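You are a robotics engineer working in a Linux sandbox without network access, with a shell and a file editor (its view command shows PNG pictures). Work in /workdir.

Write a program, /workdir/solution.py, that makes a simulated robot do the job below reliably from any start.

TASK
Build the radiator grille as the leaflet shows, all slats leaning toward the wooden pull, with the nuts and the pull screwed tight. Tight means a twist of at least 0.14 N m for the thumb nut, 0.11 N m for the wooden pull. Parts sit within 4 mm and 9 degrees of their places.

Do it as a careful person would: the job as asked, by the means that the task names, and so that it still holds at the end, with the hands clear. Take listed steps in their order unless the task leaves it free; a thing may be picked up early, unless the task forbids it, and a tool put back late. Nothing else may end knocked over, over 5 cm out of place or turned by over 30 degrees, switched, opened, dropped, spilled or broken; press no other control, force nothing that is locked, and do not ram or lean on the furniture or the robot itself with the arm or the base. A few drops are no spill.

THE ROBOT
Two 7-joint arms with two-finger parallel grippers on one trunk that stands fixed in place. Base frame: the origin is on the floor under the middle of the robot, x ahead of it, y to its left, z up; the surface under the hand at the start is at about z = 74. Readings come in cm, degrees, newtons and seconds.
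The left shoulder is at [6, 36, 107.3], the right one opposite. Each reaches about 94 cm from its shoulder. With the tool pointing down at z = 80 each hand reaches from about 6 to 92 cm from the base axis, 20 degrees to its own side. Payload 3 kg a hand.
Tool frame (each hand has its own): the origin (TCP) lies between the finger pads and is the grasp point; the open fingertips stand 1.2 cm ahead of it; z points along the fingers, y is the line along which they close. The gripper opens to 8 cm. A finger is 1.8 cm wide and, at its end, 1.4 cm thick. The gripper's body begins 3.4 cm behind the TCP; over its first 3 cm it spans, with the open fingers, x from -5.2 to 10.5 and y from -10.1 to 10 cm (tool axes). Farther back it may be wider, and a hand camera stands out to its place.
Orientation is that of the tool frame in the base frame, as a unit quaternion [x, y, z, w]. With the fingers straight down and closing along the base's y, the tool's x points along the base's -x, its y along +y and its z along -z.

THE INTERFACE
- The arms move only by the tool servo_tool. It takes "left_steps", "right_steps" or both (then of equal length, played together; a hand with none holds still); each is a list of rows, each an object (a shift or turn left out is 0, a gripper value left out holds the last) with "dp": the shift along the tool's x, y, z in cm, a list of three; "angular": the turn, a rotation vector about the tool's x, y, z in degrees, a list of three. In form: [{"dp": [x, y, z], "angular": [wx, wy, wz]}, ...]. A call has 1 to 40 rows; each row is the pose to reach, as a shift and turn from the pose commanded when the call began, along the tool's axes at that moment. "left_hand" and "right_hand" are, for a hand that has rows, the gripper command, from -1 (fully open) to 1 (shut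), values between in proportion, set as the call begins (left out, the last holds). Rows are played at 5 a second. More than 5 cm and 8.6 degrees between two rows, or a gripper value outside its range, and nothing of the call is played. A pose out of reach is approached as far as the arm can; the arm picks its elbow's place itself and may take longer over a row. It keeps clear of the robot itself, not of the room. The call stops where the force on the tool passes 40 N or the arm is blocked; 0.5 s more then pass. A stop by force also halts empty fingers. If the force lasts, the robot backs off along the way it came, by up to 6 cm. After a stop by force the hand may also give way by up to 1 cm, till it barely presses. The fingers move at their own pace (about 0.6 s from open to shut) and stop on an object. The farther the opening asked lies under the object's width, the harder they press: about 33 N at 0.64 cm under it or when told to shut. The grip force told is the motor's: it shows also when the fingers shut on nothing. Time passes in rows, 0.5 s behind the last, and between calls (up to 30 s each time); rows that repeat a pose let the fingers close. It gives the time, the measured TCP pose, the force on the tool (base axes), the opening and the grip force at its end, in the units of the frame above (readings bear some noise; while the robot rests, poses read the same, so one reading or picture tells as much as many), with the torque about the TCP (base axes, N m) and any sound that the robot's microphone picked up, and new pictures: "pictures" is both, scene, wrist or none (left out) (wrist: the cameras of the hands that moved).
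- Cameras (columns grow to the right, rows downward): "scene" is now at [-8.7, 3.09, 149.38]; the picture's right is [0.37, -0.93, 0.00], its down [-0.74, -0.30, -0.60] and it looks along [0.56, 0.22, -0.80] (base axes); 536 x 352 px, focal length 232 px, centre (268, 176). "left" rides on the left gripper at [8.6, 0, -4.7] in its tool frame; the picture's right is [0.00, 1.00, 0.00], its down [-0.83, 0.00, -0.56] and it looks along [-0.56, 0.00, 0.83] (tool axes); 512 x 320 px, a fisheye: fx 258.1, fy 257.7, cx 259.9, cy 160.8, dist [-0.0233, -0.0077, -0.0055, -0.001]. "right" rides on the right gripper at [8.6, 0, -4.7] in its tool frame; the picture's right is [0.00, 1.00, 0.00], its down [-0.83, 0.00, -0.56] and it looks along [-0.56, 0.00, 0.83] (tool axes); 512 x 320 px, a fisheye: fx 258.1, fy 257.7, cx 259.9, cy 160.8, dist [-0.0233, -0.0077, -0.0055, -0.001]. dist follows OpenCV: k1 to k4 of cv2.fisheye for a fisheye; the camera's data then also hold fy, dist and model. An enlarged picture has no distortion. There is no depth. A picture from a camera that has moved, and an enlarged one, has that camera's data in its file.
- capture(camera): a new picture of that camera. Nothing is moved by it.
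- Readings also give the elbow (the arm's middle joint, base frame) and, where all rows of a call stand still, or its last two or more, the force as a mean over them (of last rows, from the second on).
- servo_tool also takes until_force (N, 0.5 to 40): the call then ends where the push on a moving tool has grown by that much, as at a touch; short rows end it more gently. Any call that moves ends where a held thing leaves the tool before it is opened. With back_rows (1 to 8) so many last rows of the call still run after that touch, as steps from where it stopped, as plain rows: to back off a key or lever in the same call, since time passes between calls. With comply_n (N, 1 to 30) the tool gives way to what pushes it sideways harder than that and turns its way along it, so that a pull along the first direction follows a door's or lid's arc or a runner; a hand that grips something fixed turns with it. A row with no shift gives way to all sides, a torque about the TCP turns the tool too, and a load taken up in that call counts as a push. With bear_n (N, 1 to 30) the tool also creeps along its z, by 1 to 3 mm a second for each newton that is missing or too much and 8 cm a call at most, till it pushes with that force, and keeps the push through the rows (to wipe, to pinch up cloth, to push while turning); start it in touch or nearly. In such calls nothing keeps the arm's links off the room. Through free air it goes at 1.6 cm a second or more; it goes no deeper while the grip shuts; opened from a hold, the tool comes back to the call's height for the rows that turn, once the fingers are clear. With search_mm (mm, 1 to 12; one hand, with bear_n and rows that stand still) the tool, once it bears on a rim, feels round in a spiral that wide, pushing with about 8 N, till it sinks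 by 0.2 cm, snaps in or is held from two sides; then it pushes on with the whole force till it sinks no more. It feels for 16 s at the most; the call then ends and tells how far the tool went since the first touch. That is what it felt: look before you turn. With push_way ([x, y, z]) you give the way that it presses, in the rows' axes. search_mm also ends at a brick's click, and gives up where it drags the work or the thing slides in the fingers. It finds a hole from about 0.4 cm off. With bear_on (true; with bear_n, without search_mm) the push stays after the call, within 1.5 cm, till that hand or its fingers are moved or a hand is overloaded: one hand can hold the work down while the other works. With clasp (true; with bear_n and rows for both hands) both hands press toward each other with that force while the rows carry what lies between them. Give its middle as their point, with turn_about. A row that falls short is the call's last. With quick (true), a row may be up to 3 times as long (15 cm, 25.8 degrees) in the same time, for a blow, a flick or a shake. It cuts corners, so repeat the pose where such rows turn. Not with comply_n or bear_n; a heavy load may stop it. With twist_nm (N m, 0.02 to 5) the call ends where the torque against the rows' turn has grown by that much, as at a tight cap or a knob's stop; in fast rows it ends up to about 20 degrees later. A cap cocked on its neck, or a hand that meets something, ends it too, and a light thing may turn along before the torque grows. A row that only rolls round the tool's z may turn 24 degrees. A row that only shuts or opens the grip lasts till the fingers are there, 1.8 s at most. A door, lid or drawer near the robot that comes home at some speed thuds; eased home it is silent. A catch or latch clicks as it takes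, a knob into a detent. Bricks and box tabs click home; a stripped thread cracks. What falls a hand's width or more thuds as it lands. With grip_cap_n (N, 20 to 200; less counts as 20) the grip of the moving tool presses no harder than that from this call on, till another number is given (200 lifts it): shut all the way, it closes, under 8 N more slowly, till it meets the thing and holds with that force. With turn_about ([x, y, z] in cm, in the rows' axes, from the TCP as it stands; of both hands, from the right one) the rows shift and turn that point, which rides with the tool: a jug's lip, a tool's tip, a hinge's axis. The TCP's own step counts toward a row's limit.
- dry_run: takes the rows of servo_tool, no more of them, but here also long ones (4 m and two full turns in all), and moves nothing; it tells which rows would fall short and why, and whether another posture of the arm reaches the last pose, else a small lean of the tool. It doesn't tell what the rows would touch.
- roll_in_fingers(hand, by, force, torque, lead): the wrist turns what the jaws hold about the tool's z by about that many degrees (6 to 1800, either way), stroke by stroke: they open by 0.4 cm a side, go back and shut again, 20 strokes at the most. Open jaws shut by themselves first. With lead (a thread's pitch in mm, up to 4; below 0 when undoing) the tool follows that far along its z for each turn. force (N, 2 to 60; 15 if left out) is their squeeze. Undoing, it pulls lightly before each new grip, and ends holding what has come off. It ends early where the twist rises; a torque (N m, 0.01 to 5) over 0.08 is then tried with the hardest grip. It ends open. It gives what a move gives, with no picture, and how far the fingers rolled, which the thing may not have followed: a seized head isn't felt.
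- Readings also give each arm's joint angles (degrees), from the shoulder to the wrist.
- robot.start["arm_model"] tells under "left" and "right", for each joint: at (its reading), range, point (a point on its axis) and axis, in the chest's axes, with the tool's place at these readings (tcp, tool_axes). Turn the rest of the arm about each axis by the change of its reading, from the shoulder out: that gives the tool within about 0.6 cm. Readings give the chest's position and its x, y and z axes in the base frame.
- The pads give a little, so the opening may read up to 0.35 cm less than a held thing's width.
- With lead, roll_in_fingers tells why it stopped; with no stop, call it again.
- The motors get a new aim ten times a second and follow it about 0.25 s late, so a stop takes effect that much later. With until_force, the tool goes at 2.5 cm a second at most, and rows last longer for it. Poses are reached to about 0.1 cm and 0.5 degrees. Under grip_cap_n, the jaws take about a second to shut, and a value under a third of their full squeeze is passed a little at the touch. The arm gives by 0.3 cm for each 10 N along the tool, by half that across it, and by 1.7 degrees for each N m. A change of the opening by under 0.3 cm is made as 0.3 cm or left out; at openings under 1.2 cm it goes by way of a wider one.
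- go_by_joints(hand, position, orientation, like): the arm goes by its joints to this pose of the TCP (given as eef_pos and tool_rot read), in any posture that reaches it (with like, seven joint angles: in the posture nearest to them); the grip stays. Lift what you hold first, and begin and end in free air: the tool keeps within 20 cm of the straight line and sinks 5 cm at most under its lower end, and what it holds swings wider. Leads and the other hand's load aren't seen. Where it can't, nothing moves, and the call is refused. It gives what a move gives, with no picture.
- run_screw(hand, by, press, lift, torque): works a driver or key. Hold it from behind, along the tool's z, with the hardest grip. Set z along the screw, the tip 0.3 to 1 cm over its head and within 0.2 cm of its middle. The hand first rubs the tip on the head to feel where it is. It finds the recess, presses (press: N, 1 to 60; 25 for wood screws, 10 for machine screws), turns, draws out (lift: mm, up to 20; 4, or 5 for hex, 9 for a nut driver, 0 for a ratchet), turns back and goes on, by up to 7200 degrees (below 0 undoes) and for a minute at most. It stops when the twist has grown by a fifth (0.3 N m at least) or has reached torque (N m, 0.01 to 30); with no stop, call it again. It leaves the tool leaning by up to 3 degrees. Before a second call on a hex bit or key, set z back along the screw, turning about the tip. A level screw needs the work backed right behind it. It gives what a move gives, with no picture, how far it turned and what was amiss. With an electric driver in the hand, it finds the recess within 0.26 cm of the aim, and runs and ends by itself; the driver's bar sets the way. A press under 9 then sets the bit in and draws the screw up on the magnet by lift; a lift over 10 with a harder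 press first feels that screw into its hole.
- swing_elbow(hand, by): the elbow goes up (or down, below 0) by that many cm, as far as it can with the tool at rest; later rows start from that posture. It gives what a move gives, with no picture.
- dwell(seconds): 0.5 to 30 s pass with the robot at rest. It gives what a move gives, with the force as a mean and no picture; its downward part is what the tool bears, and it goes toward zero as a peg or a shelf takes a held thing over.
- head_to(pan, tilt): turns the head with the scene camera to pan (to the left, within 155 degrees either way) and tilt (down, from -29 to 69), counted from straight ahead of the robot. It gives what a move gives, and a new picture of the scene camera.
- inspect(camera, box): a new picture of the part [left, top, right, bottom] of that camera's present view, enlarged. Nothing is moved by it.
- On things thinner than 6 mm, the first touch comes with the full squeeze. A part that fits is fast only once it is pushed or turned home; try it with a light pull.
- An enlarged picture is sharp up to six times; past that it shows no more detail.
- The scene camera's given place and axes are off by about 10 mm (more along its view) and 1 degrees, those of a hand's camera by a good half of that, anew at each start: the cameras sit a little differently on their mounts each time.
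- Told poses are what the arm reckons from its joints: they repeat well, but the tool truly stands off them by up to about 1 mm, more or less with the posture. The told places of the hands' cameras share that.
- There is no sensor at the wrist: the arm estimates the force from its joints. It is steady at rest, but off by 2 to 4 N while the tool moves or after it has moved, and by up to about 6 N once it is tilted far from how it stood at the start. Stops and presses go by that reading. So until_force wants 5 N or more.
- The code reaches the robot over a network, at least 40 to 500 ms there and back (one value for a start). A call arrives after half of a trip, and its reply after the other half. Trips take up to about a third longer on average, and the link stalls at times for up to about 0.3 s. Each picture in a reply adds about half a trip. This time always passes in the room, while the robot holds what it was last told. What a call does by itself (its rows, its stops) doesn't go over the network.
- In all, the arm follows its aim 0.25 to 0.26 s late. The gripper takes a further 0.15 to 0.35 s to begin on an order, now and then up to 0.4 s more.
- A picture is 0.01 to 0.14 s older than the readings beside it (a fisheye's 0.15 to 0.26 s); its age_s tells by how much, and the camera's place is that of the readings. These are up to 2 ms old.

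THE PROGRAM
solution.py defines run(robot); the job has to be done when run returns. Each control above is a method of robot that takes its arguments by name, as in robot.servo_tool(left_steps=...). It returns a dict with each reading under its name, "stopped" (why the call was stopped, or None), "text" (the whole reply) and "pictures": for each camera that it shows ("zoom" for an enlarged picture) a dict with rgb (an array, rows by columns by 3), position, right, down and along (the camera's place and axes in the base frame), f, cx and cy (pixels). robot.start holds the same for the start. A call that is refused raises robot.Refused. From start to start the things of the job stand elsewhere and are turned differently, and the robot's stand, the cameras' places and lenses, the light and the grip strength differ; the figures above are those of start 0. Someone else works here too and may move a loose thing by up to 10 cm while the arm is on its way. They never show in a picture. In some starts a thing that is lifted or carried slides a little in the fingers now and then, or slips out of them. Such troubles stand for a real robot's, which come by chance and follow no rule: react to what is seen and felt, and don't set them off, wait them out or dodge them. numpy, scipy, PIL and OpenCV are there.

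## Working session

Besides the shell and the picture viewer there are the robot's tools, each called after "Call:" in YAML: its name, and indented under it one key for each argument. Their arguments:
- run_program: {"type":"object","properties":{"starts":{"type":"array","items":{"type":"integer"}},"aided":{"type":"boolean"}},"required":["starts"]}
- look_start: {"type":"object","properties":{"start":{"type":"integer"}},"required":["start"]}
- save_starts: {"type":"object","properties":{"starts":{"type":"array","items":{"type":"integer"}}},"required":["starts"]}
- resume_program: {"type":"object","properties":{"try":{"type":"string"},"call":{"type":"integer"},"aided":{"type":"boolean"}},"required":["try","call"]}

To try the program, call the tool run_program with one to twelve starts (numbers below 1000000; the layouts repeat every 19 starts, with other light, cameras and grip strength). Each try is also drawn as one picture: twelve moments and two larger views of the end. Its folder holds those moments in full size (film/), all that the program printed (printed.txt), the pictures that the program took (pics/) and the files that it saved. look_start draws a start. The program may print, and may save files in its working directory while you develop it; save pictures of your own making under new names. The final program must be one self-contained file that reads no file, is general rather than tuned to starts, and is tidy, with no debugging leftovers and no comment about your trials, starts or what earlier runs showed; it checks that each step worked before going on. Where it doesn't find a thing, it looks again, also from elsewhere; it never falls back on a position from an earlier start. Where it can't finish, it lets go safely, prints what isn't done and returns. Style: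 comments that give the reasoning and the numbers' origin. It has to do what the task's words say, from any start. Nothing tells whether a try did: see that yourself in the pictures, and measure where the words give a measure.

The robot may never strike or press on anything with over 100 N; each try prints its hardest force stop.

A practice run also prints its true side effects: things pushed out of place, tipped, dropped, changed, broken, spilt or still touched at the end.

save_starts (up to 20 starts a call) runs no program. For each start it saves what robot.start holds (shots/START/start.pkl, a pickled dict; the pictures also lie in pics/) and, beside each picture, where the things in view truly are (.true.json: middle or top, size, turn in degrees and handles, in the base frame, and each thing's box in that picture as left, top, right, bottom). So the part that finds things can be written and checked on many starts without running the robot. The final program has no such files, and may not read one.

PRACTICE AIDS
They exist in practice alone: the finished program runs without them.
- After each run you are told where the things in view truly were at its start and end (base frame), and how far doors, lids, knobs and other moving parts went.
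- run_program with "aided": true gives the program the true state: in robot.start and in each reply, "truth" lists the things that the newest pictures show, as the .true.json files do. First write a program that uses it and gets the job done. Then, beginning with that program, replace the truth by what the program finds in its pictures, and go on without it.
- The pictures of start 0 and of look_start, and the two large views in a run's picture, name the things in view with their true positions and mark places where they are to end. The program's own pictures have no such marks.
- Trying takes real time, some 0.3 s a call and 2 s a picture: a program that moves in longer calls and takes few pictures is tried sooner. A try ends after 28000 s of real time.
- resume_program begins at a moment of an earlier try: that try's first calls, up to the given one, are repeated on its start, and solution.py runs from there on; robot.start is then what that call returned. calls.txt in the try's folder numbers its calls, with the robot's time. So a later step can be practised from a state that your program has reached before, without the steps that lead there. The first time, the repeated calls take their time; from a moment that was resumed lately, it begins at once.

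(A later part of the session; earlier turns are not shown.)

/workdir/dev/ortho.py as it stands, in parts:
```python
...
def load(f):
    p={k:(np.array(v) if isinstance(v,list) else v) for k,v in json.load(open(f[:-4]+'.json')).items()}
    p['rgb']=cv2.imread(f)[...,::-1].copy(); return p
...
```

```bash
cd /workdir; ls; ls dev dev/src runs; wc -l dev/src/*; cat dev/src/00_head.py dev/src/10_geometry.py dev/src/15_parts.py
```

```text
dev
out
pics
runs
shots
solution.py
start0
dev:
base.py
build.py
cal1.py
cal2.py
cal3.py
cal4.py
cal5.py
kin.py
lib.py
m1.py
m2.py
mont.py
ortho.py
shapefit.py
src
t1.py
tile.py
truth.py

dev/src:
00_head.py
10_geometry.py
15_parts.py
20_vision.py
30_arm.py

runs:
002_start1
003_start3
004_start3
005_start3
006_start3
007_start3
008_start3
009_start3
    6 dev/src/00_head.py
  140 dev/src/10_geometry.py
  134 dev/src/15_parts.py
  173 dev/src/20_vision.py
   80 dev/src/30_arm.py
  533 total
import cv2
import numpy as np
from scipy.ndimage import uniform_filter1d
from scipy.spatial import ConvexHull
from scipy.spatial.transform import Rotation

# ----------------------------------------------------------------------------------------------
# Poses
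# ----------------------------------------------------------------------------------------------

X, Y, Z = np.eye(3)
DOWN = np.diag([-1.0, 1.0, -1.0])  # the tool pointing down and closing along the base's y


def turn(axis, degrees):
    """The rotation matrix for a turn about a unit axis."""
    return Rotation.from_rotvec(np.radians(degrees) * np.asarray(axis, float)).as_matrix()


def unit(v):
    return v / np.maximum(np.linalg.norm(v, axis=-1, keepdims=True), 1e-12)


def wrap(degrees, period=360.0):
    return (degrees + period / 2) % period - period / 2


def heading(v):
    return np.degrees(np.arctan2(v[1], v[0]))


class Pose:
    """A rigid placement: rotation matrix R and position p. a @ b is b given in a's axes."""

    def __init__(self, p=(0, 0, 0), R=np.eye(3)):
        self.p, self.R = np.array(p, float), np.array(R, float)

    def __matmul__(self, other):
        return Pose(self.at(other.p), self.R @ other.R)

    def inverse(self):
        return Pose(-self.R.T @ self.p, self.R.T)

    def at(self, points):
        """Points given in this pose's axes, in the parent's axes."""
        return np.asarray(points, float) @ self.R.T + self.p

    def local(self, points):
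        return (np.asarray(points, float) - self.p) @ self.R

    def shifted(self, by):
        """Shifted along the parent's axes."""
        return Pose(self.p + by, self.R)

    def stepped(self, step):
        """Shifted by step[:3] and turned by the rotation vector step[3:] (radians), in its own axes."""
        return self @ Pose(step[:3], Rotation.from_rotvec(step[3:]).as_matrix())

    def step_to(self, other):
        return np.r_[self.local(other.p), Rotation.from_matrix(self.R.T @ other.R).as_rotvec()]

    def apart(self, other):
        """Distance (cm) and angle (degrees) between two poses."""
        step = self.step_to(other)
        return np.linalg.norm(step[:3]), np.degrees(np.linalg.norm(step[3:]))

    @property
    def yaw(self):
        return heading(self.R[:, 0])


def flat(x, y, z, yaw=0.0):
    return Pose((x, y, z), turn(Z, yaw))


# ----------------------------------------------------------------------------------------------
# Shapes: what a camera can see of a part (its edges) and what the part hides (convex solids)
# ----------------------------------------------------------------------------------------------

class Shape:
    def __init__(self):
        self.points = np.zeros((0, 3))     # samples along the edges
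        self.tangents = np.zeros((0, 3))
        self.faces = np.zeros((0, 2, 3))   # on a round surface: the normals on both sides, else zeros
        self.solids = []                   # each as rows (normal, offset) of its bounding planes
        self.corners = []                  # the corners of each solid

    def _add(self, points, tangents, faces=0.0):
        self.points = np.vstack([self.points, points])
        self.tangents = np.vstack([self.tangents, np.broadcast_to(tangents, points.shape)])
        self.faces = np.vstack([self.faces, np.broadcast_to(faces, (len(points), 2, 3))])

    def line(self, a, b, spacing=0.5, faces=0.0):
        a, b = np.array(a, float), np.array(b, float)
        count = max(1, round(np.linalg.norm(b - a) / spacing))
        self._add(a + np.outer((np.arange(count) + 0.5) / count, b - a), unit(b - a), faces)

    def outline(self, corners, spacing=0.5):
        for a, b in zip(corners, [*corners[1:], corners[0]]):
            self.line(a, b, spacing)

    def circle(self, centre, radius, count=20):
        angles = np.arange(count) * 2 * np.pi / count
        out = np.c_[np.cos(angles), np.sin(angles), np.zeros(count)]
        self._add(np.asarray(centre) + radius * out, np.cross(Z, out))

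    def solid(self, corners):
        self.corners.append(np.array(corners, float))
        self.solids.append(np.unique(ConvexHull(corners).equations.round(6), axis=0))

    def block(self, xs, ys, zs):
        self.solid([(x, y, z) for x in xs for y in ys for z in zs])

    def lathe(self, foot, profile, spacing=0.25, sides=32):
        """A round solid on an upright axis; profile lists (radius, height). Its contour depends on the view."""
        angles = np.arange(sides) * 2 * np.pi / sides
        out = np.c_[np.cos(angles), np.sin(angles), np.zeros(sides)]
        rings = [np.asarray(foot) + radius * out + height * Z for radius, height in profile]
        for low, high in zip(rings, rings[1:]):
            normals = unit(np.cross(np.roll(low, -1, 0) - low, high - low))
            for k in range(sides):
                self.line(low[k], high[k], spacing, normals[[k - 1, k]])
            self.solid(np.vstack([low[::2], high[::2]]))


class Thing:
    """A shape at a pose in the base frame."""

    def __init__(self, name, shape, pose):
        self.name, self.shape, self.pose = name, shape, pose

    def hides(self, points, eye):
        """Which of the points lie behind (or inside) this thing, seen from the eye."""
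        points, eye = self.pose.local(points), self.pose.local(eye)
        hidden = np.zeros(len(points), bool)
        for planes in self.shape.solids:
            # The solid is shrunk by 0.2 mm so that it doesn't hide its own front edges.
            out_at_point = points @ planes[:, :3].T + planes[:, 3] + 0.02
            rise = eye @ planes[:, :3].T + planes[:, 3] + 0.02 - out_at_point
            cut = -out_at_point / np.where(np.abs(rise) < 1e-9, 1e-9, rise)
            enter = np.where(rise <= -1e-9, cut, 0).max(1).clip(0)
            leave = np.where(rise > -1e-9, cut, 1).min(1).clip(None, 1)
            hidden |= enter < leave
        return hidden


# ----------------------------------------------------------------------------------------------
# The kit, in cm, as measured in enlarged pictures. Each part's origin is the middle of its
# underside, with x along its length. The frame's +x points to the pull, a rail's the way it leans.
# ----------------------------------------------------------------------------------------------

TABLE = 74.0                      # the work surface, from the robot's description
STUD_X, STUD_Y, STUD_TOP = 16.2, 7.4, 6.2
PULL_STUD_X, PULL_STUD_TOP = 16.7, 2.55
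FRAME_BED = 1.4                   # the face that the rails lie on
BAR_HALF_LENGTH, BAR_HALF_WIDTH, BAR_HOLE = 17.5, 1.1, 0.4
RAIL_HEIGHT, STRIP_HEIGHT = 3.0, 0.8
STRIP_REST = 1.2                  # the strips wait on a stand this high
SLOTS, SLOT_PITCH, LEAN = 11, 2.6, 30.0
SLAT_HALF_LENGTH, SLAT_HALF_THICKNESS, SLAT_HEIGHT = 8.5, 0.3, 2.4
SLAT_REST = 0.6                   # the slats wait on edge in a rack, this far above the table
NUT_RADIUS, NUT_HEIGHT = 1.1, 1.2
PULL_PROFILE = [(1.1, 0), (1.1, 1.3), (0.81, 2.05), (0.81, 2.87), (1.4, 3.3), (1.4, 4.4), (1.13, 4.66)]
PULL_HEIGHT = 4.66
PULL_SLOPE = 5.2                  # degrees; lying down, the pull rests on the rims of its foot and its head
THREAD_MM = 1.0


def slot_middle(k, height):
    """Where the middle line of slot k (0 is farthest from the pull) is at a height above the rail's underside."""
    return (k - SLOTS // 2) * SLOT_PITCH + (height - 1.8) * np.tan(np.radians(LEAN))


def frame_shape():
    shape = Shape()
    # The boards' edges are rounded, so their contours show a little inside the true corners.
    length, low, bed = 18.48, 0.08, FRAME_BED - 0.02
    for z in (low, bed):
        shape.outline([(14.73, 5.52, z), (-14.73, 5.52, z), (-14.73, -5.52, z), (14.73, -5.52, z)], 0.6)
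    shape.outline([(length, 10, low), (-length, 10, low), (-length, -10, low), (length, -10, low)], 0.6)
    lip = [(8.67, bed), (8.67, 2.68), (8.99, 2.99), (10, 2.99), (10, low)]
    for side in (-1, 1):
        shape.block((-length, length), (side * 5.52, side * 10), (low, bed))
        shape.block((side * 14.73, side * length), (-10, 10), (low, bed))
        shape.solid([(x, side * y, z) for x in (-length, length) for y, z in lip])
        shape.line((side * length, -8.67, bed), (side * length, 8.67, bed), 0.4)
        for y, z in (lip[0], lip[1], lip[3]):
            shape.line((-length, side * y, z), (length, side * y, z), 0.6)
        for end in (-1, 1):
            for (y0, z0), (y1, z1) in zip(lip, lip[1:]):
                shape.line((end * length, side * y0, z0), (end * length, side * y1, z1), 0.4)
            shape.lathe((end * STUD_X, side * STUD_Y, 0), [(0.29, 3.0), (0.29, STUD_TOP - 0.1)], 0.4, 16)
    return shape


def bar_holes(shape, height):
    for end in (-1, 1):
        shape.circle((end * STUD_X, 0, height), BAR_HOLE)


def rail_shape():
    shape = Shape()
    length, width, top, floor, half = BAR_HALF_LENGTH, BAR_HALF_WIDTH, RAIL_HEIGHT, 0.6, 0.41
    profile, teeth = [(-length, 0), (-length, top)], []
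    wall = [(-length, floor), (-length, top)]
    for k in range(SLOTS):
        over = [(slot_middle(k, 2.8) - half, top), (slot_middle(k, 2.8) - half, 2.8),
                (slot_middle(k, floor) - half, floor)]
        teeth.append(wall + over)
        wall = [(slot_middle(k, floor) + half, floor), (slot_middle(k, 2.77) + half, 2.77),
                (slot_middle(k, 2.77) + half + 0.29, top)]
        profile += over + wall
    profile += [(length, top), (length, 0)]
    for tooth in [*teeth, wall + [(length, top), (length, floor)]]:
        shape.solid([(x, y, z) for x, z in tooth for y in (-width, width)])
    shape.block((-length, length), (-width, width), (0, floor))
    for y in (-width, width):
        shape.outline([(x, y, z) for x, z in profile], 0.6)
    for x, z in profile:
        if z in (0, top):
            shape.line((x, -width, z), (x, width, z), 0.45)
    bar_holes(shape, top)
    return shape


def strip_shape():
    shape = Shape()
    length, width = BAR_HALF_LENGTH, BAR_HALF_WIDTH - 0.01
    shape.block((-length, length), (-width, width), (0, STRIP_HEIGHT))
    for z in (0, STRIP_HEIGHT):
        for side in (-1, 1):
            shape.line((-length, side * width, z), (length, side * width, z), 0.6)
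            shape.line((side * length, -width, z), (side * length, width, z), 0.25)
    bar_holes(shape, STRIP_HEIGHT)
    return shape


def slat_shape():
    shape = Shape()
    length, half, top, bevel = SLAT_HALF_LENGTH, SLAT_HALF_THICKNESS, SLAT_HEIGHT, 0.1
    section = [(half, bevel), (half, top - bevel), (half - bevel, top), (bevel - half, top),
               (-half, top - bevel), (-half, bevel), (bevel - half, 0), (half - bevel, 0)]
    shape.solid([(x, y, z) for x in (-length, length) for y, z in section])
    for side in (-1, 1):
        for z in (bevel, top - bevel):
            shape.line((-length, side * half, z), (length, side * half, z), 0.5)
        for z in (0, top):
            shape.line((side * length, bevel - half, z), (side * length, half - bevel, z), 0.07)
        for y in (-half, half):
            shape.line((side * length, y, bevel), (side * length, y, top - bevel), 0.3)
    return shape


def nut_shape():
    shape = Shape()
    shape.lathe((0, 0, 0), [(NUT_RADIUS, 0.1), (NUT_RADIUS, NUT_HEIGHT - 0.1)], 0.15)
    shape.lathe((0, 0, 0), [(1.0, NUT_HEIGHT - 0.11), (1.0, NUT_HEIGHT)], 1.0)
    shape.circle((0, 0, NUT_HEIGHT), 0.3, 24)
    for z in (0.1, NUT_HEIGHT - 0.1):
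        shape.circle((0, 0, z), NUT_RADIUS, 40)
    return shape


def pull_shape():
    shape = Shape()
    shape.lathe((0, 0, 0), PULL_PROFILE, 0.15)
    for radius, z in (PULL_PROFILE[0], *PULL_PROFILE[4:]):
        shape.circle((0, 0, z), radius, 32)
    shape.circle((0, 0, 0), 0.3, 10)
    return shape


SHAPES = {"frame": frame_shape(), "rail": rail_shape(), "strip": strip_shape(), "slat": slat_shape(),
          "nut": nut_shape(), "pull": pull_shape()}


def part(name, pose):
    return Thing(name, SHAPES[name], pose)
```

```bash
cd /workdir; cat dev/src/20_vision.py dev/src/30_arm.py
```

```text
# ----------------------------------------------------------------------------------------------
# Pictures, and fitting shapes to their edges
# ----------------------------------------------------------------------------------------------

class Mount:
    """How a camera truly sits against its told place. It is learnt from the pictures of each run."""

    def __init__(self, shift_cm, turn_degrees):
        self.pose = Pose()
        self.spread = np.r_[[shift_cm] * 3, [np.radians(turn_degrees)] * 3]


class View:
    """A picture with its camera's data; blockers are the robot's own parts that stand in it."""

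    def __init__(self, picture, mount, blockers=()):
        self.rgb = picture["rgb"].astype(np.float32)
        axes = np.column_stack([picture["right"], picture["down"], picture["along"]])
        self.told = Pose(picture["position"], Rotation.from_matrix(axes).as_matrix())
        self.focal = np.array([picture["f"], picture.get("fy", picture["f"])])
        self.centre = np.array([picture["cx"], picture["cy"]])
        self.fisheye = picture.get("dist")
        self.mount, self.blockers = mount, list(blockers)

    @property
    def pose(self):
        return self.told @ self.mount.pose

    def project(self, points):
        """Pixel places (column, row); points behind the camera come out far off the picture."""
        local = self.pose.local(points)
        across, depth = local[..., :2], local[..., 2:]
        if self.fisheye is None:
            plane = across / np.maximum(depth, 1e-3)
        else:
            radius = np.linalg.norm(across, axis=-1, keepdims=True) + 1e-9
            angle = np.minimum(np.arctan2(radius, depth), 1.3)
            bend = 1 + sum(k * angle ** (2 * n + 2) for n, k in enumerate(self.fisheye))
            plane = across / radius * angle * bend
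        return plane * self.focal + self.centre - PIXEL_CENTRE

    def holds(self, pixels, margin=3):
        size = np.array(self.rgb.shape[1::-1])
        inside = ((pixels >= margin) & (pixels <= size - 1 - margin)).all(-1)
        if self.fisheye is not None:  # the lens's image circle ends about 57 degrees off its axis
            inside &= np.linalg.norm((pixels - self.centre) / self.focal, axis=-1) < 0.94
        return inside

    def sees(self, points, things=()):
        seen = self.holds(self.project(points))
        for thing in [*things, *self.blockers]:
            if seen.any():
                seen[seen] = ~thing.hides(points[seen], self.pose.p)
        return seen

    def colours(self, pixels):
        """Colours at an array (rows, columns, 2) of pixel places."""
        return cv2.remap(self.rgb, pixels.astype(np.float32), None, cv2.INTER_LINEAR,
                         borderMode=cv2.BORDER_REPLICATE)

    def pixels_per_cm(self, point):
        return self.focal[0] / np.linalg.norm(point - self.pose.p)


class Edges:
    """The samples of a thing's edges that one view can see."""

    def __init__(self, view, thing, others):
        shape, pose = thing.shape, thing.pose
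        to_eye = pose.local(view.pose.p) - shape.points
        facing = np.einsum("nfk,nk->nf", shape.faces, to_eye)
        keep = facing[:, 0] * facing[:, 1] <= 0
        keep &= np.abs((unit(to_eye) * shape.tangents).sum(1)) < 0.97  # edges seen end on have no direction
        keep[keep] = view.sees(pose.at(shape.points[keep]), [thing, *others])
        self.view, self.thing = view, thing
        self.points, self.tangents = shape.points[keep], shape.tangents[keep]

    def in_picture(self):
        """Pixel places, the edges' normals there, and how far a sample crosses its edge per cm of shift."""
        points = self.thing.pose.at(self.points)
        pixels = self.view.project(points)
        slopes = np.stack([(self.view.project(points + 1e-3 * axis) - pixels) / 1e-3 for axis in (X, Y, Z)], -1)
        along = unit(np.einsum("nij,nj->ni", slopes, self.tangents @ self.thing.pose.R.T))
        normals = np.c_[-along[:, 1], along[:, 0]]
        return pixels, normals, np.einsum("ni,nij->nj", normals, slopes)

    def contrast(self, pixels, normals, offsets):
        """Edge strength along each normal, relative to the local brightness, so that shade doesn't matter."""
        along = np.c_[normals[:, 1], -normals[:, 0]]
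        steps = np.r_[offsets[0] - 1, offsets[0] - 0.5, offsets, offsets[-1] + 0.5, offsets[-1] + 1]
        places = pixels[:, None] + steps[None, :, None] * normals[:, None]
        colours = sum(self.view.colours(places + k * along[:, None]) for k in (-2, -1, 0, 1, 2)) / 5
        change = colours[:, 4:] + colours[:, 3:-1] - colours[:, 1:-3] - colours[:, :-4]
        level = uniform_filter1d(colours.mean(2), 13, axis=1)[:, 2:-2]
        return np.linalg.norm(change, axis=2) / (level + 15)

    def measure(self, reach_cm):
        """For each sample: pixels from the model's edge to the picture's, its weight, and in_picture's slopes."""
        pixels, normals, slopes = self.in_picture()
        reach = np.maximum(reach_cm * np.linalg.norm(slopes, axis=1), 2.0)
        half = min(np.ceil(reach.max()), 60)
        offsets = np.arange(-half, half + 0.25, 0.5)
        strength = self.contrast(pixels, normals, offsets)
        peak = np.zeros_like(strength)
        middle = strength[:, 1:-1]
        peak[:, 1:-1] = middle * ((middle >= strength[:, :-2]) & (middle > strength[:, 2:]))
        nearness = np.clip(1 - (offsets / reach[:, None]) ** 2, 0, None)
        best = (peak / (peak + 0.5) * nearness).argmax(1).clip(1, len(offsets) - 2)
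        rows = np.arange(len(best))
        before, top, after = (strength[rows, best + k] for k in (-1, 0, 1))
        gap = offsets[best] + 0.25 * (before - after) / np.minimum(before - 2 * top + after, -1e-6)
        found = peak[rows, best] * (nearness[rows, best] > 0)
        return np.where(found > 0, gap, 0), np.clip((found - EDGE_FAINT) / EDGE_CLEAR, 0, 1), slopes


PIXEL_CENTRE = 0.5   # the cameras' cx and cy count from a pixel's corner, arrays from its middle
EDGE_FAINT = 0.08    # edge strength that grain alone reaches
EDGE_CLEAR = 0.25    # this much more, and an edge counts in full

# How far a fit may move a thing along and about its own axes (cm, radians); 0 keeps that freedom fixed.
ON_TABLE = np.array([3, 3, 0, 0, 0, 0.3])
LEVEL = np.array([3, 3, 1, 0, 0, 0.3])
FREE = np.array([3, 3, 3, 0.3, 0.3, 0.3])


def fit(views, freedoms, others=(), mounts=(), reaches=(0.4, 0.25, 0.15, 0.1, 0.1)):
    """Moves things (a dict of thing: freedom) and camera mounts till the shapes' edges lie on the pictures'.

    Each round looks for edges within one of the reaches (cm) and solves a robust least-squares problem.
    Returns, for each thing, the share of its visible edge samples that found an edge where they should.
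    """
    movers = [*freedoms, *mounts]
    spread = np.concatenate([*freedoms.values(), *(mount.spread for mount in mounts)])
    prior = 1 / np.maximum(spread, 1e-7) ** 2
    anchors = [thing.pose for thing in freedoms] + [Pose() for _ in mounts]
    for reach in reaches:
        rows, gaps, weights, scales, owners = [], [], [], [], []
        for view in views:
            for k, thing in enumerate(freedoms):
                edges = Edges(view, thing, [t for t in (*freedoms, *others) if t is not thing])
                if len(edges.points) < 3:
                    continue
                gap, weight, slopes = edges.measure(reach)
                row = np.zeros((len(gap), len(spread)))
                own = slopes @ thing.pose.R
                row[:, 6 * k:6 * k + 6] = np.c_[own, np.cross(edges.points, own)]
                if view.mount in mounts:
                    m = 6 * movers.index(view.mount)
                    seen, points = slopes @ view.pose.R, view.pose.local(thing.pose.at(edges.points))
                    row[:, m:m + 6] = -np.c_[seen, np.cross(points, seen)]
                # Gaps are judged in cm at the thing, but never finer than the pixels allow.
                per_cm = np.maximum(np.linalg.norm(slopes, axis=1), 1e-6)
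                sigma = np.hypot(0.02 * per_cm, 0.4)
                rows.append(row / sigma[:, None])
                gaps.append(gap / sigma)
                weights.append(weight)
                scales.append(np.maximum(reach * per_cm / 4, 0.6) / sigma)
                owners.append(np.full(len(gap), k))
        if not rows:
            return [0.0] * len(freedoms)
        rows, gaps, weights, scales, owners = map(np.concatenate, (rows, gaps, weights, scales, owners))
        moved = np.concatenate([anchor.step_to(mover.pose) for anchor, mover in zip(anchors, movers)])
        step = np.zeros(len(spread))
        for widen in (3, 2, 1, 1, 1):
            # Neighbouring samples share their errors, so about ten of them count as one against the prior.
            w = 0.1 * weights / (1 + ((gaps - rows @ step) / (scales * widen)) ** 2) ** 2
            step = np.linalg.solve(rows.T @ (rows * w[:, None]) + np.diag(prior), rows.T @ (w * gaps) - prior * moved)
        for k, mover in enumerate(movers):
            mover.pose = mover.pose.stepped(step[6 * k:6 * k + 6])
    hit = (weights > 0.2) * (np.abs(gaps - rows @ step) < 2.2)
    return [hit[owners == k].mean() if (owners == k).sum() >= 12 else 0.0 for k in range(len(freedoms))]


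# ----------------------------------------------------------------------------------------------
# The arms
# ----------------------------------------------------------------------------------------------

class Trouble(Exception):
    """A step didn't work out; the message says what was seen or felt."""


class Chain:
    """An arm's kinematics, from robot.start["arm_model"]."""

    def __init__(self, start, side):
        model, chest = start["arm_model"][side], np.array(start["chest position"])
        self.rest, self.limits = np.array(model["at"], float), np.array(model["range"], float)
        self.points, self.axes = model["point"] + chest, unit(np.array(model["axis"], float))
        self.tool = Pose(model["tcp"] + chest, Rotation.from_matrix(np.transpose(model["tool_axes"])).as_matrix())

    def forward(self, joints):
        """The tool's pose, and a point and the axis of each joint."""
        carried, points, axes = Pose(), [], []
        turns = Rotation.from_rotvec(self.axes * np.radians(joints - self.rest)[:, None]).as_matrix()
        for point, axis, R in zip(self.points, self.axes, turns):
            points.append(carried.at(point))
            axes.append(carried.R @ axis)
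            carried = carried @ Pose(point - R @ point, R)
        return carried @ self.tool, np.array(points), np.array(axes)

    def solve(self, pose, seed):
        """Joint angles for a pose, with the elbow upright unless a joint's end asks otherwise; or None."""
        joints = np.array(seed, float)
        low, high = self.limits[:, 0] + 6, self.limits[:, 1] - 6
        upright = np.array([0, 0, 0.02, 0, 0, 0, 0])
        for round_ in range(90):
            tool, points, axes = self.forward(joints)
            miss = np.r_[pose.p - tool.p, 30 * Rotation.from_matrix(pose.R @ tool.R.T).as_rotvec()]
            slopes = np.radians(np.vstack([np.cross(axes, tool.p - points).T, 30 * axes.T]))
            if round_ < 20:  # at first the last joint turns freely, so that it takes the short way to its range
                joints[6] = wrap(joints[6] - self.limits[6].mean()) + self.limits[6].mean()
            beyond = (joints - joints.clip(low, high)) * (round_ >= 20)
            stiff = np.hypot(upright * (0.05 if round_ >= 60 else 1), 0.5 * (beyond != 0))
            wanted = np.where(beyond != 0, -beyond, -joints * (round_ < 60))
            step = np.linalg.solve(slopes.T @ slopes + np.diag(stiff ** 2 + 1e-3), slopes.T @ miss + stiff ** 2 * wanted)
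            joints += step * min(1, 20 / max(np.abs(step).max(), 1e-9))
            if np.linalg.norm(miss) < 0.02 and np.abs(step).max() < 0.1 and np.abs(joints - joints.clip(low, high)).max() < 1:
                return joints
        return None


class Arm:
    def __init__(self, robot, side):
        self.robot, self.side = robot, side
        self.sign = 1 if side == "left" else -1
        self.chain = Chain(robot.start, side)
        self.mount = Mount(0.7, 0.7)
        self.note(robot.start)
        self.pose = self.measured
        self.told_camera = self.pose.inverse() @ View(robot.start["pictures"][side], self.mount).told

    def note(self, reply):
        self.reply = reply
        self.measured = Pose(reply[self.side + "_eef_pos"], Rotation.from_quat(reply[self.side + "_tool_rot"]).as_matrix())
        self.joints = np.array(reply[self.side + "_joint angles"], float)
        self.width = reply[self.side + "_grip_width"]
        self.force = np.array(reply[self.side + "_contact_force"])

    def rest(self):
        """Waits out the last of the motion (pictures are a quarter second old) and takes the pose as read."""
        self.note(self.robot.dwell(seconds=0.5))
        self.pose = self.measured

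    def posture(self, pose):
        return self.chain.solve(pose, self.chain.rest)

    def travel(self, pose):
        joints = self.posture(pose)
        if joints is None:
            raise Trouble(f"the {self.side} hand can't reach {pose.p.round()}")
        self.note(self.robot.go_by_joints(hand=self.side, position=pose.p.tolist(), like=joints.tolist(),
                                          orientation=Rotation.from_matrix(pose.R).as_quat().tolist()))
        self.rest()
```

```bash
cd /workdir; cat dev/build.py dev/lib.py dev/truth.py dev/t1.py dev/cal1.py
```

```text
import sys,glob,re
# build.py [extra.py] : src + optional test main;  --final strips the debug lines
final='--final' in sys.argv; extra=[a for a in sys.argv[1:] if not a.startswith('--')]
src=''.join(open(f).read() for f in sorted(glob.glob('/workdir/dev/src/*.py')))
for f in extra: src+='\n\n'+open(f).read()
if final: src=''.join(l for l in src.splitlines(True) if not l.rstrip().endswith('#DBG'))
open('/workdir/solution.py','w').write(src.rstrip()+'\n')
compile(src,'solution.py','exec')
import glob, json, pickle, os
_src=''.join(open(f).read() for f in sorted(glob.glob('/workdir/dev/src/*.py')))
open('/tmp/_all.py','w').write(_src)
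exec(compile(_src,'/tmp/_all.py','exec'))
np.set_printoptions(precision=3,suppress=True,linewidth=170)
def loadpic(f):
    p={k:(np.array(v) if isinstance(v,list) else v) for k,v in json.load(open(f[:-4]+'.json')).items()}
    p['rgb']=cv2.imread(f)[...,::-1].copy(); return p
def overlay(view,things,sc=2,gain=1.0,others=(),rot=False):
    im=(255*np.clip(view.rgb*gain/255.,0,1)**0.7).astype(np.uint8)
    im=cv2.resize(im,None,fx=sc,fy=sc,interpolation=cv2.INTER_CUBIC)
    for t in things:
        e=Edges(view,t,[o for o in (*things,*others) if o is not t])
        if not len(e.points): continue
        px=view.project(t.pose.at(e.points))
        for u in (px+0.5)*sc-0.5:
            cv2.circle(im,(int(round(u[0]*8)),int(round(u[1]*8))),6,(0,255,255),-1,cv2.LINE_AA,3)
    return im[::-1,::-1].copy() if rot else im
def plane(view,pose,ur,vr,s,gain=1,grid=1):
    us=np.arange(ur[0],ur[1]-1e-6,1/s); vs=np.arange(vr[1],vr[0]+1e-6,-1/s)
    P=np.stack([*np.meshgrid(us,vs),np.zeros((len(vs),len(us)))],-1)
    im=cv2.remap(view.rgb,view.project(pose.at(P)).astype(np.float32),None,cv2.INTER_CUBIC)
    im=(255*np.clip(im/255.*gain,0,1)**0.7).astype(np.uint8).copy()
    if grid:
        for u in np.arange(np.ceil(ur[0]/grid)*grid,ur[1],grid):
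            x=int(round((u-ur[0])*s)); cv2.line(im,(x,0),(x,8),(255,255,0),1); cv2.putText(im,'%g'%u,(x+1,20),0,0.4,(255,255,0),1)
            for v in np.arange(np.ceil(vr[0]/grid)*grid,vr[1],grid):
                y=int(round((vr[1]-v)*s)); cv2.circle(im,(x,y),1,(0,255,255),-1)
        for v in np.arange(np.ceil(vr[0]/grid)*grid,vr[1],grid):
            y=int(round((vr[1]-v)*s)); cv2.putText(im,'%g'%v,(1,y),0,0.4,(255,255,0),1)
    return im
def tile(ims,cols,f='/workdir/out/a.png'):
    H=max(i.shape[0] for i in ims); W=max(i.shape[1] for i in ims); rows=(len(ims)+cols-1)//cols
    M=np.zeros((rows*H,cols*W,3),np.uint8)
    for k,i in enumerate(ims):
        if i.ndim==2: i=np.dstack([i]*3)
        M[k//cols*H:k//cols*H+i.shape[0],k%cols*W:k%cols*W+i.shape[1]]=i
    cv2.imwrite(f,M[...,::-1])
from lib import *
def truth(s):
    T={}
    for c in ('scene','left','right'):
        for t in json.load(open(f'/workdir/shots/{s}/pics/000_{c}.true.json'))['things']: T[(t['name'],tuple(t['centre']))]=t
    out={}
    for t in T.values():
        n={'grille frame':'frame','slotted rail':'rail','cover strip':'strip','louvre slat':'slat'}[t['name']]
        out.setdefault(n,[]).append(flat(t['centre'][0],t['centre'][1],t['foot_top_z'][0],t['yaw']+(90 if n=='slat' else 0)))
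    return out
import pickle,time
np.set_printoptions(precision=2,suppress=True,linewidth=170)
def run(robot):
    L,R=Arm(robot,'left'),Arm(robot,'right')
    def tr(A,pose):
        t0=A.reply['clock']; q=A.posture(pose); A.travel(pose)
        print(A.side,pose.p,'dt %.1f'%(A.reply['clock']-t0),'err',pose.step_to(A.measured)*[1,1,1,57,57,57],q,A.joints,A.reply[A.side+'_elbow'])
    tr(R,Pose((45,-36,112),DOWN)); tr(L,Pose((45,34,112),DOWN))
    tr(L,Pose((50.2,10.2,88),turn(Z,-82)@DOWN))
    tr(L,Pose((50.2,10.2,88),turn(Z,99)@DOWN))
    tr(L,Pose((30,14,88),turn(Z,-90)@DOWN))
    tr(L,Pose((55,0,88),turn(X,30)@DOWN))
    tr(L,Pose((55,25,88),turn(X,-30)@DOWN))
    # the left gripper in front of the head, from two sides
    out=[]
    for yaw in (-90,0):
        tr(L,Pose((42,12,118),turn(Y,-35)@turn(Z,yaw)@DOWN))
        r=robot.head_to(pan=10,tilt=28)
        v=View(r['pictures']['scene'],Mount(1,1)); u=v.project(L.pose.at([2,0,-10])).astype(int)
        p=robot.inspect(camera='scene',box=[int(u[0]-100),int(u[1]-66),int(u[0]+100),int(u[1]+66)])['pictures']['zoom']
        out.append((p,L.pose.p,L.pose.R))
    pickle.dump(out,open('grip.pkl','wb'))
    t=time.time(); c0=robot.dwell(seconds=0.5)['clock']; time.sleep(3); c1=robot.dwell(seconds=0.5)['clock']; print(c1-c0,time.time()-t)
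import sys; sys.path.insert(0,'/workdir/dev')
from lib import *
import lib
def frame_shape(L=18.5,W=10,T=1.2,H=2.8,lipv=8.7,ch=0.3,wu=14.7,wv=5.4,su=16.25,sv=7.4,sr=0.3,stop=6.2):
    s=Shape()
    for z in (0,T): s.outline([(wu,wv,z),(-wu,wv,z),(-wu,-wv,z),(wu,-wv,z)])
    s.outline([(L,W,0),(-L,W,0),(-L,-W,0),(L,-W,0)])
    for a in (-1,1):
        s.block((-L,L),(a*wv,a*W),(0,T)); s.block((a*wu,a*L),(-W,W),(0,T))
        prof=[(lipv,T),(lipv,H-ch),(lipv+ch,H),(W,H),(W,0)]
        s.solid([(u,a*v,z) for u in (-L,L) for v,z in prof])
        for v,z in (prof[0],prof[1],prof[3]): s.line((-L,a*v,z),(L,a*v,z))
        s.line((a*L,-8.7,T),(a*L,8.7,T))
        for b in (-1,1):
            for (v0,z0),(v1,z1) in zip(prof,prof[1:]): s.line((b*L,a*v0,z0),(b*L,a*v1,z1),0.3)
            s.lathe((b*su,a*sv,0),[(sr,3.0),(sr,stop-0.1)],0.4)
    return s
def coarse(view,thing,rng=2.0):
    e=Edges(view,thing,[]); px,n,sl=e.in_picture()
    best=None; R=int(rng*view.pixels_per_cm(thing.pose.p))
    img=cv2.GaussianBlur(np.log(view.rgb+15),(0,0),1.2)
    gx,gy=cv2.Sobel(img,-1,1,0)/8,cv2.Sobel(img,-1,0,1)/8
    sc=np.zeros((2*R+1,2*R+1))
    maps=[np.pad(cv2.dilate(np.minimum(np.linalg.norm(gx*np.cos(a)+gy*np.sin(a),axis=2),0.12),np.ones((3,3))),R) for a in np.arange(8)*np.pi/8]
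    for u,nn in zip(px.round().astype(int),n):
        k=int(round(np.arctan2(nn[1],nn[0])/np.pi*8))%8
        sc+=maps[k][u[1]:u[1]+2*R+1,u[0]:u[0]+2*R+1]
    j,i=np.unravel_index(sc.argmax(),sc.shape); return np.array([i-R,j-R])
if __name__=='__main__':
    D=pickle.load(open('/workdir/runs/009_start3/cal.pkl','rb'))
    for kind in ('raw','zoom'):
      for pc in (0.5,):
        lib.PIXEL_CENTRE=pc
        for side in ('left','right'):
            m=Mount(0.6,0.6); fr=Thing('frame',frame_shape(),flat(55.3,12.2,74,-91))
            V=[View(d[kind],m) for d in D['data'] if d['side']==side]
            sh=coarse(V[0],fr); print(sh)
            m.pose=m.pose.stepped(np.r_[-sh/V[0].pixels_per_cm(fr.pose.p),0,0,0,0])
            fit(V[:1],{fr:np.array([.1,.1,.1,0,0,.01])},mounts=[m],reaches=(0.6,.4,.3,.2))
            q=fit(V,{fr:LEVEL},mounts=[m],reaches=(0.6,.5,.4,.3,.2,.15,.1,.1))
            print(kind,side,q,fr.pose.p,fr.pose.yaw,'mount',m.pose.p,np.degrees(Pose().step_to(m.pose)[3:]))
            for v in V:
                t=Thing('f',fr.shape,fr.pose); q=fit([v],{t:LEVEL},reaches=(.2,.15,.1,.1))
                print('   ',np.round(q,2),t.pose.p-fr.pose.p,round(t.pose.yaw-fr.pose.yaw,2))
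            if side=='left' and kind=='zoom': tile([overlay(v,[fr],1.5,rot=True) for v in V[1:3]],2)
            pickle.dump((m.pose.p,m.pose.R,fr.pose.p,fr.pose.R),open(f'/workdir/out/mount3_{side}_{kind}.pkl','wb'))
```

```bash
cd /workdir; sed -i '/Pose((30,14,88)/d' dev/t1.py; python3 dev/build.py dev/t1.py; ls start0/pics shots/3/pics; python3 - <<'E'
import sys; sys.path.insert(0,'/workdir/dev')
from lib import *
st=pickle.load(open('/workdir/shots/3/start.pkl','rb'))
print(st.keys())
print(st['arm_model'])
E
```

```text
shots/3/pics:
000_left.json
000_left.png
000_left.true.json
000_right.json
000_right.png
000_right.true.json
000_scene.json
000_scene.png
000_scene.true.json

start0/pics:
000_left.json
000_left.png
000_right.json
000_right.png
000_scene.json
000_scene.png
dict_keys(['stopped', 'text', 'clock', 'left_eef_pos', 'left_tool_rot', 'left_contact_force', 'left_moment', 'left_grip_width', 'left_gripper_force', 'left_joint angles', 'left_elbow', 'right_eef_pos', 'right_tool_rot', 'right_contact_force', 'right_moment', 'right_grip_width', 'right_gripper_force', 'right_joint angles', 'right_elbow', 'chest position', 'chest axes', 'head pan, tilt', 'pictures', 'arm_model'])
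{'left': {'at': [5.72, 1.21, 2.51, 130.82, -0.08, 48.0, 8.3], 'range': [[-164.0, 164.0], [-99.0, 99.0], [-164.0, 164.0], [6.0, 174.0], [-164.0, 164.0], [-33.0, 179.0], [-209.0, 119.0]], 'point': [[6.0, 36.0, 0.0], [6.0, 36.0, 0.0], [6.66, 35.93, 31.59], [14.82, 34.75, 31.42], [48.52, 29.86, 11.84], [48.52, 29.86, 11.84], [57.23, 28.59, 1.14]], 'axis': [[0.0, 0.0, -1.0], [0.0997, 0.995, 0.0], [-0.0209, 0.0021, -0.9998], [0.1432, 0.9897, -0.0009], [-0.7352, 0.107, 0.6694], [0.1442, 0.9896, 0.0002], [0.0004, -0.0002, 1.0]], 'slides': [False, False, False, False, False, False, False], 'tcp': [57.22, 28.59, -8.86], 'tool_axes': [[-1.0, -0.0001, 0.0004], [-0.0001, 1.0, 0.0002], [-0.0004, 0.0002, -1.0]]}, 'right': {'at': [14.21, 6.03, 5.47, 122.78, -0.75, 51.19, 20.09], 'range': [[-164.0, 164.0], [-99.0, 99.0], [-164.0, 164.0], [6.0, 174.0], [-164.0, 164.0], [-33.0, 179.0], [-209.0, 119.0]], 'point': [[6.0, -36.0, 0.0], [6.0, -36.0, 0.0], [9.22, -35.19, 31.43], [16.94, -32.42, 30.56], [49.94, -20.45, 12.94], [49.94, -20.45, 12.94], [58.21, -17.43, 2.25]], 'axis': [[0.0, 0.0, 1.0], [-0.2454, 0.9694, 0.0], [0.1018, 0.0258, 0.9945], [-0.3361, 0.9418, 0.01], [0.7321, 0.2679, -0.6263], [-0.3439, 0.939, -0.0002], [0.0006, 0.0, -1.0]], 'slides': [False, False, False, False, False, False, False], 'tcp': [58.22, -17.43, -7.75], 'tool_axes': [[-1.0, -0.0003, -0.0006], [-0.0003, 1.0, 0.0], [0.0006, 0.0, -1.0]]}}
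```

View /workdir/start0/pics/000_scene.png

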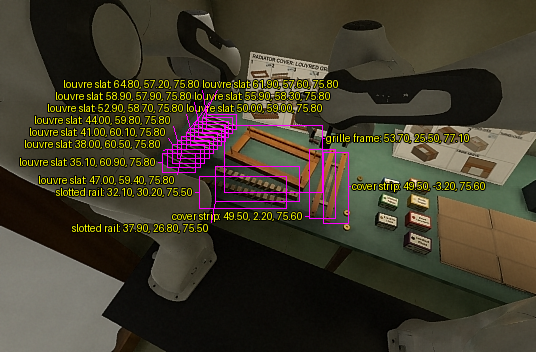

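Call:
run_program:
  starts: [3]

```text
start 3: the program ran to its end; ended at 40 s after 22 calls; force stops 0; side effects: none; picture: runs/010_start3/film.png
truly, at the start (base frame, cm): grille frame middle [55.3, 12.2, 77.1], turned -91.0 degrees; slotted rail middle [34.4, 10.4, 75.5], turned -91.0 degrees; cover strip middle [50.5, -12.1, 75.6], turned -2.0 degrees; slotted rail middle [42.2, 15.4, 75.5], turned -90.0 degrees; cover strip middle [50.3, -17.5, 75.6], turned -2.0 degrees; louvre slat middle [34.6, 42.7, 75.8], turned 8.0 degrees; louvre slat middle [37.5, 43.2, 75.8], turned 8.0 degrees; louvre slat middle [40.5, 43.6, 75.8], turned 8.0 degrees; louvre slat middle [43.5, 44.0, 75.8], turned 8.0 degrees; louvre slat middle [46.4, 44.4, 75.8], turned 8.0 degrees; louvre slat middle [49.4, 44.9, 75.8], turned 8.0 degrees; louvre slat middle [52.4, 45.3, 75.8], turned 8.0 degrees; louvre slat middle [55.4, 45.7, 75.8], turned 8.0 degrees; louvre slat middle [58.3, 46.2, 75.8], turned 8.0 degrees; louvre slat middle [61.3, 46.6, 75.8], turned 8.0 degrees; louvre slat middle [64.3, 47.0, 75.8], turned 8.0 degrees
truly, at the end (base frame, cm): grille frame middle [55.3, 12.2, 77.1], turned -91.0 degrees; slotted rail middle [34.4, 10.4, 75.5], turned -91.0 degrees; cover strip middle [50.5, -12.1, 75.6], turned -2.0 degrees; slotted rail middle [42.2, 15.4, 75.5], turned -90.0 degrees; cover strip middle [50.3, -17.5, 75.6], turned -2.0 degrees; louvre slat middle [34.6, 42.7, 75.8], turned 8.0 degrees; louvre slat middle [37.5, 43.2, 75.8], turned 8.0 degrees; louvre slat middle [40.5, 43.6, 75.8], turned 8.0 degrees; louvre slat middle [43.5, 44.0, 75.8], turned 8.0 degrees; louvre slat middle [46.4, 44.4, 75.8], turned 8.0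 degrees; louvre slat middle [49.4, 44.9, 75.8], turned 8.0 degrees; louvre slat middle [52.4, 45.3, 75.8], turned 8.0 degrees; louvre slat middle [55.4, 45.7, 75.8], turned 8.0 degrees; louvre slat middle [58.3, 46.2, 75.8], turned 8.0 degrees; louvre slat middle [61.3, 46.6, 75.8], turned 8.0 degrees; louvre slat middle [64.3, 47.0, 75.8], turned 8.0 degrees
right [ 45. -36. 112.] dt 3.0 err [-0.02 -0.01 -0.01  0.   -0.11  0.  ] [  0.75 -29.9   -0.61 140.98  -0.33  68.93   0.32] [  0.8 -30.   -0.7 141.1  -0.4  68.8   0.3] [-2.59, -36.2, 138.81]
left [ 45.  34. 112.] dt 5.9 err [ 0.03  0.01 -0.01  0.   -0.11  0.11] [  3.12 -29.8   -0.19 140.9   -0.1   68.91   3.  ] [  3.5 -29.9  -0.5 140.9  -0.3  68.9   3.1] [-2.6, 36.59, 138.8]
left [50.2 10.2 88. ] dt 3.4 err [ 0.01  0.01 -0.04 -0.07 -0.09  0.13] [ 29.75  11.98   0.49 135.21  -0.19  32.81 -51.6 ] [ 29.5  11.9   0.7 135.2  -0.2  32.8 -51.8] [18.7, 28.69, 136.5]
left [50.2 10.2 88. ] dt 5.9 err [ 0.01 -0.05 -0.04  0.1  -0.23 -0.01] [ 78.81  18.01 -47.13 134.39  23.04  35.36 113.  ] [ 78.9  18.1 -47.2 134.3  22.8  35.4 113.3] [14.91, 22.31, 135.61]
left [55.  0. 88.] dt 3.4 err [ 0.03  0.04  0.01 -0.02  0.03 -0.11] [ 42.07  35.29   0.49  95.5  -23.09  72.01  54.21] [ 42.1  35.3   0.4  95.5 -23.   72.   54.2] [24.5, 19.21, 128.31]
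left [55. 25. 88.] dt 4.2 err [-0.02 -0.02  0.01  0.13  0.14  0.08] [  6.31  11.93   0.49 135.84  50.2   40.1  -34.72] [  5.2  12.    1.6 135.8  50.   40.1 -34.6] [20.58, 34.42, 136.51]
left [ 42.  12. 118.] dt 4.5 err [ 0.39 -0.55  4.23  8.21  0.12 -8.43] [ 38.7  -37.73   0.77 147.5  -29.76  45.92 -34.21] [ 28.2 -31.8   7.  146.5 -15.9  43.6 -37.3] [-2.99, 39.69, 138.49]
left [ 42.  12. 118.] dt 5.9 err [ 0.51  0.14  2.82  1.95  4.8  49.2 ] [ 38.69 -37.74   0.77 147.5  -29.75  45.92  55.77] [ 26.  -34.3  10.3 147.4 -16.8  43.   -3.7] [-4.6, 39.5, 137.99]
4.200000000000003 5.480528116226196
```

```bash
cd /workdir; cat runs/010_start3/calls.txt | cut -c1-400; ls runs/010_start3/pics runs/010_start3
```

```text
1 1.8 s go_by_joints
2 3.0 s dwell
3 4.7 s go_by_joints
4 5.9 s dwell
5 8.2 s go_by_joints
6 9.3 s dwell
7 14.1 s go_by_joints
8 15.2 s dwell
9 17.5 s go_by_joints
10 18.6 s dwell
11 21.7 s go_by_joints
12 22.8 s dwell
13 26.2 s go_by_joints
14 27.3 s dwell
15 28.7 s head_to
16 28.9 s inspect
17 32.1 s go_by_joints
18 33.2 s dwell
19 34.4 s head_to
20 34.6 s inspect
21 35.8 s dwell
22 40.0 s dwell
runs/010_start3:
calls.txt
film
film.png
grip.pkl
pics
printed.txt
solution.py

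runs/010_start3/pics:
000_left.json
000_left.png
000_right.json
000_right.png
000_scene.json
000_scene.png
019_scene.json
019_scene.png
020_zoom.json
020_zoom.png
023_scene.json
023_scene.png
024_zoom.json
024_zoom.png
```

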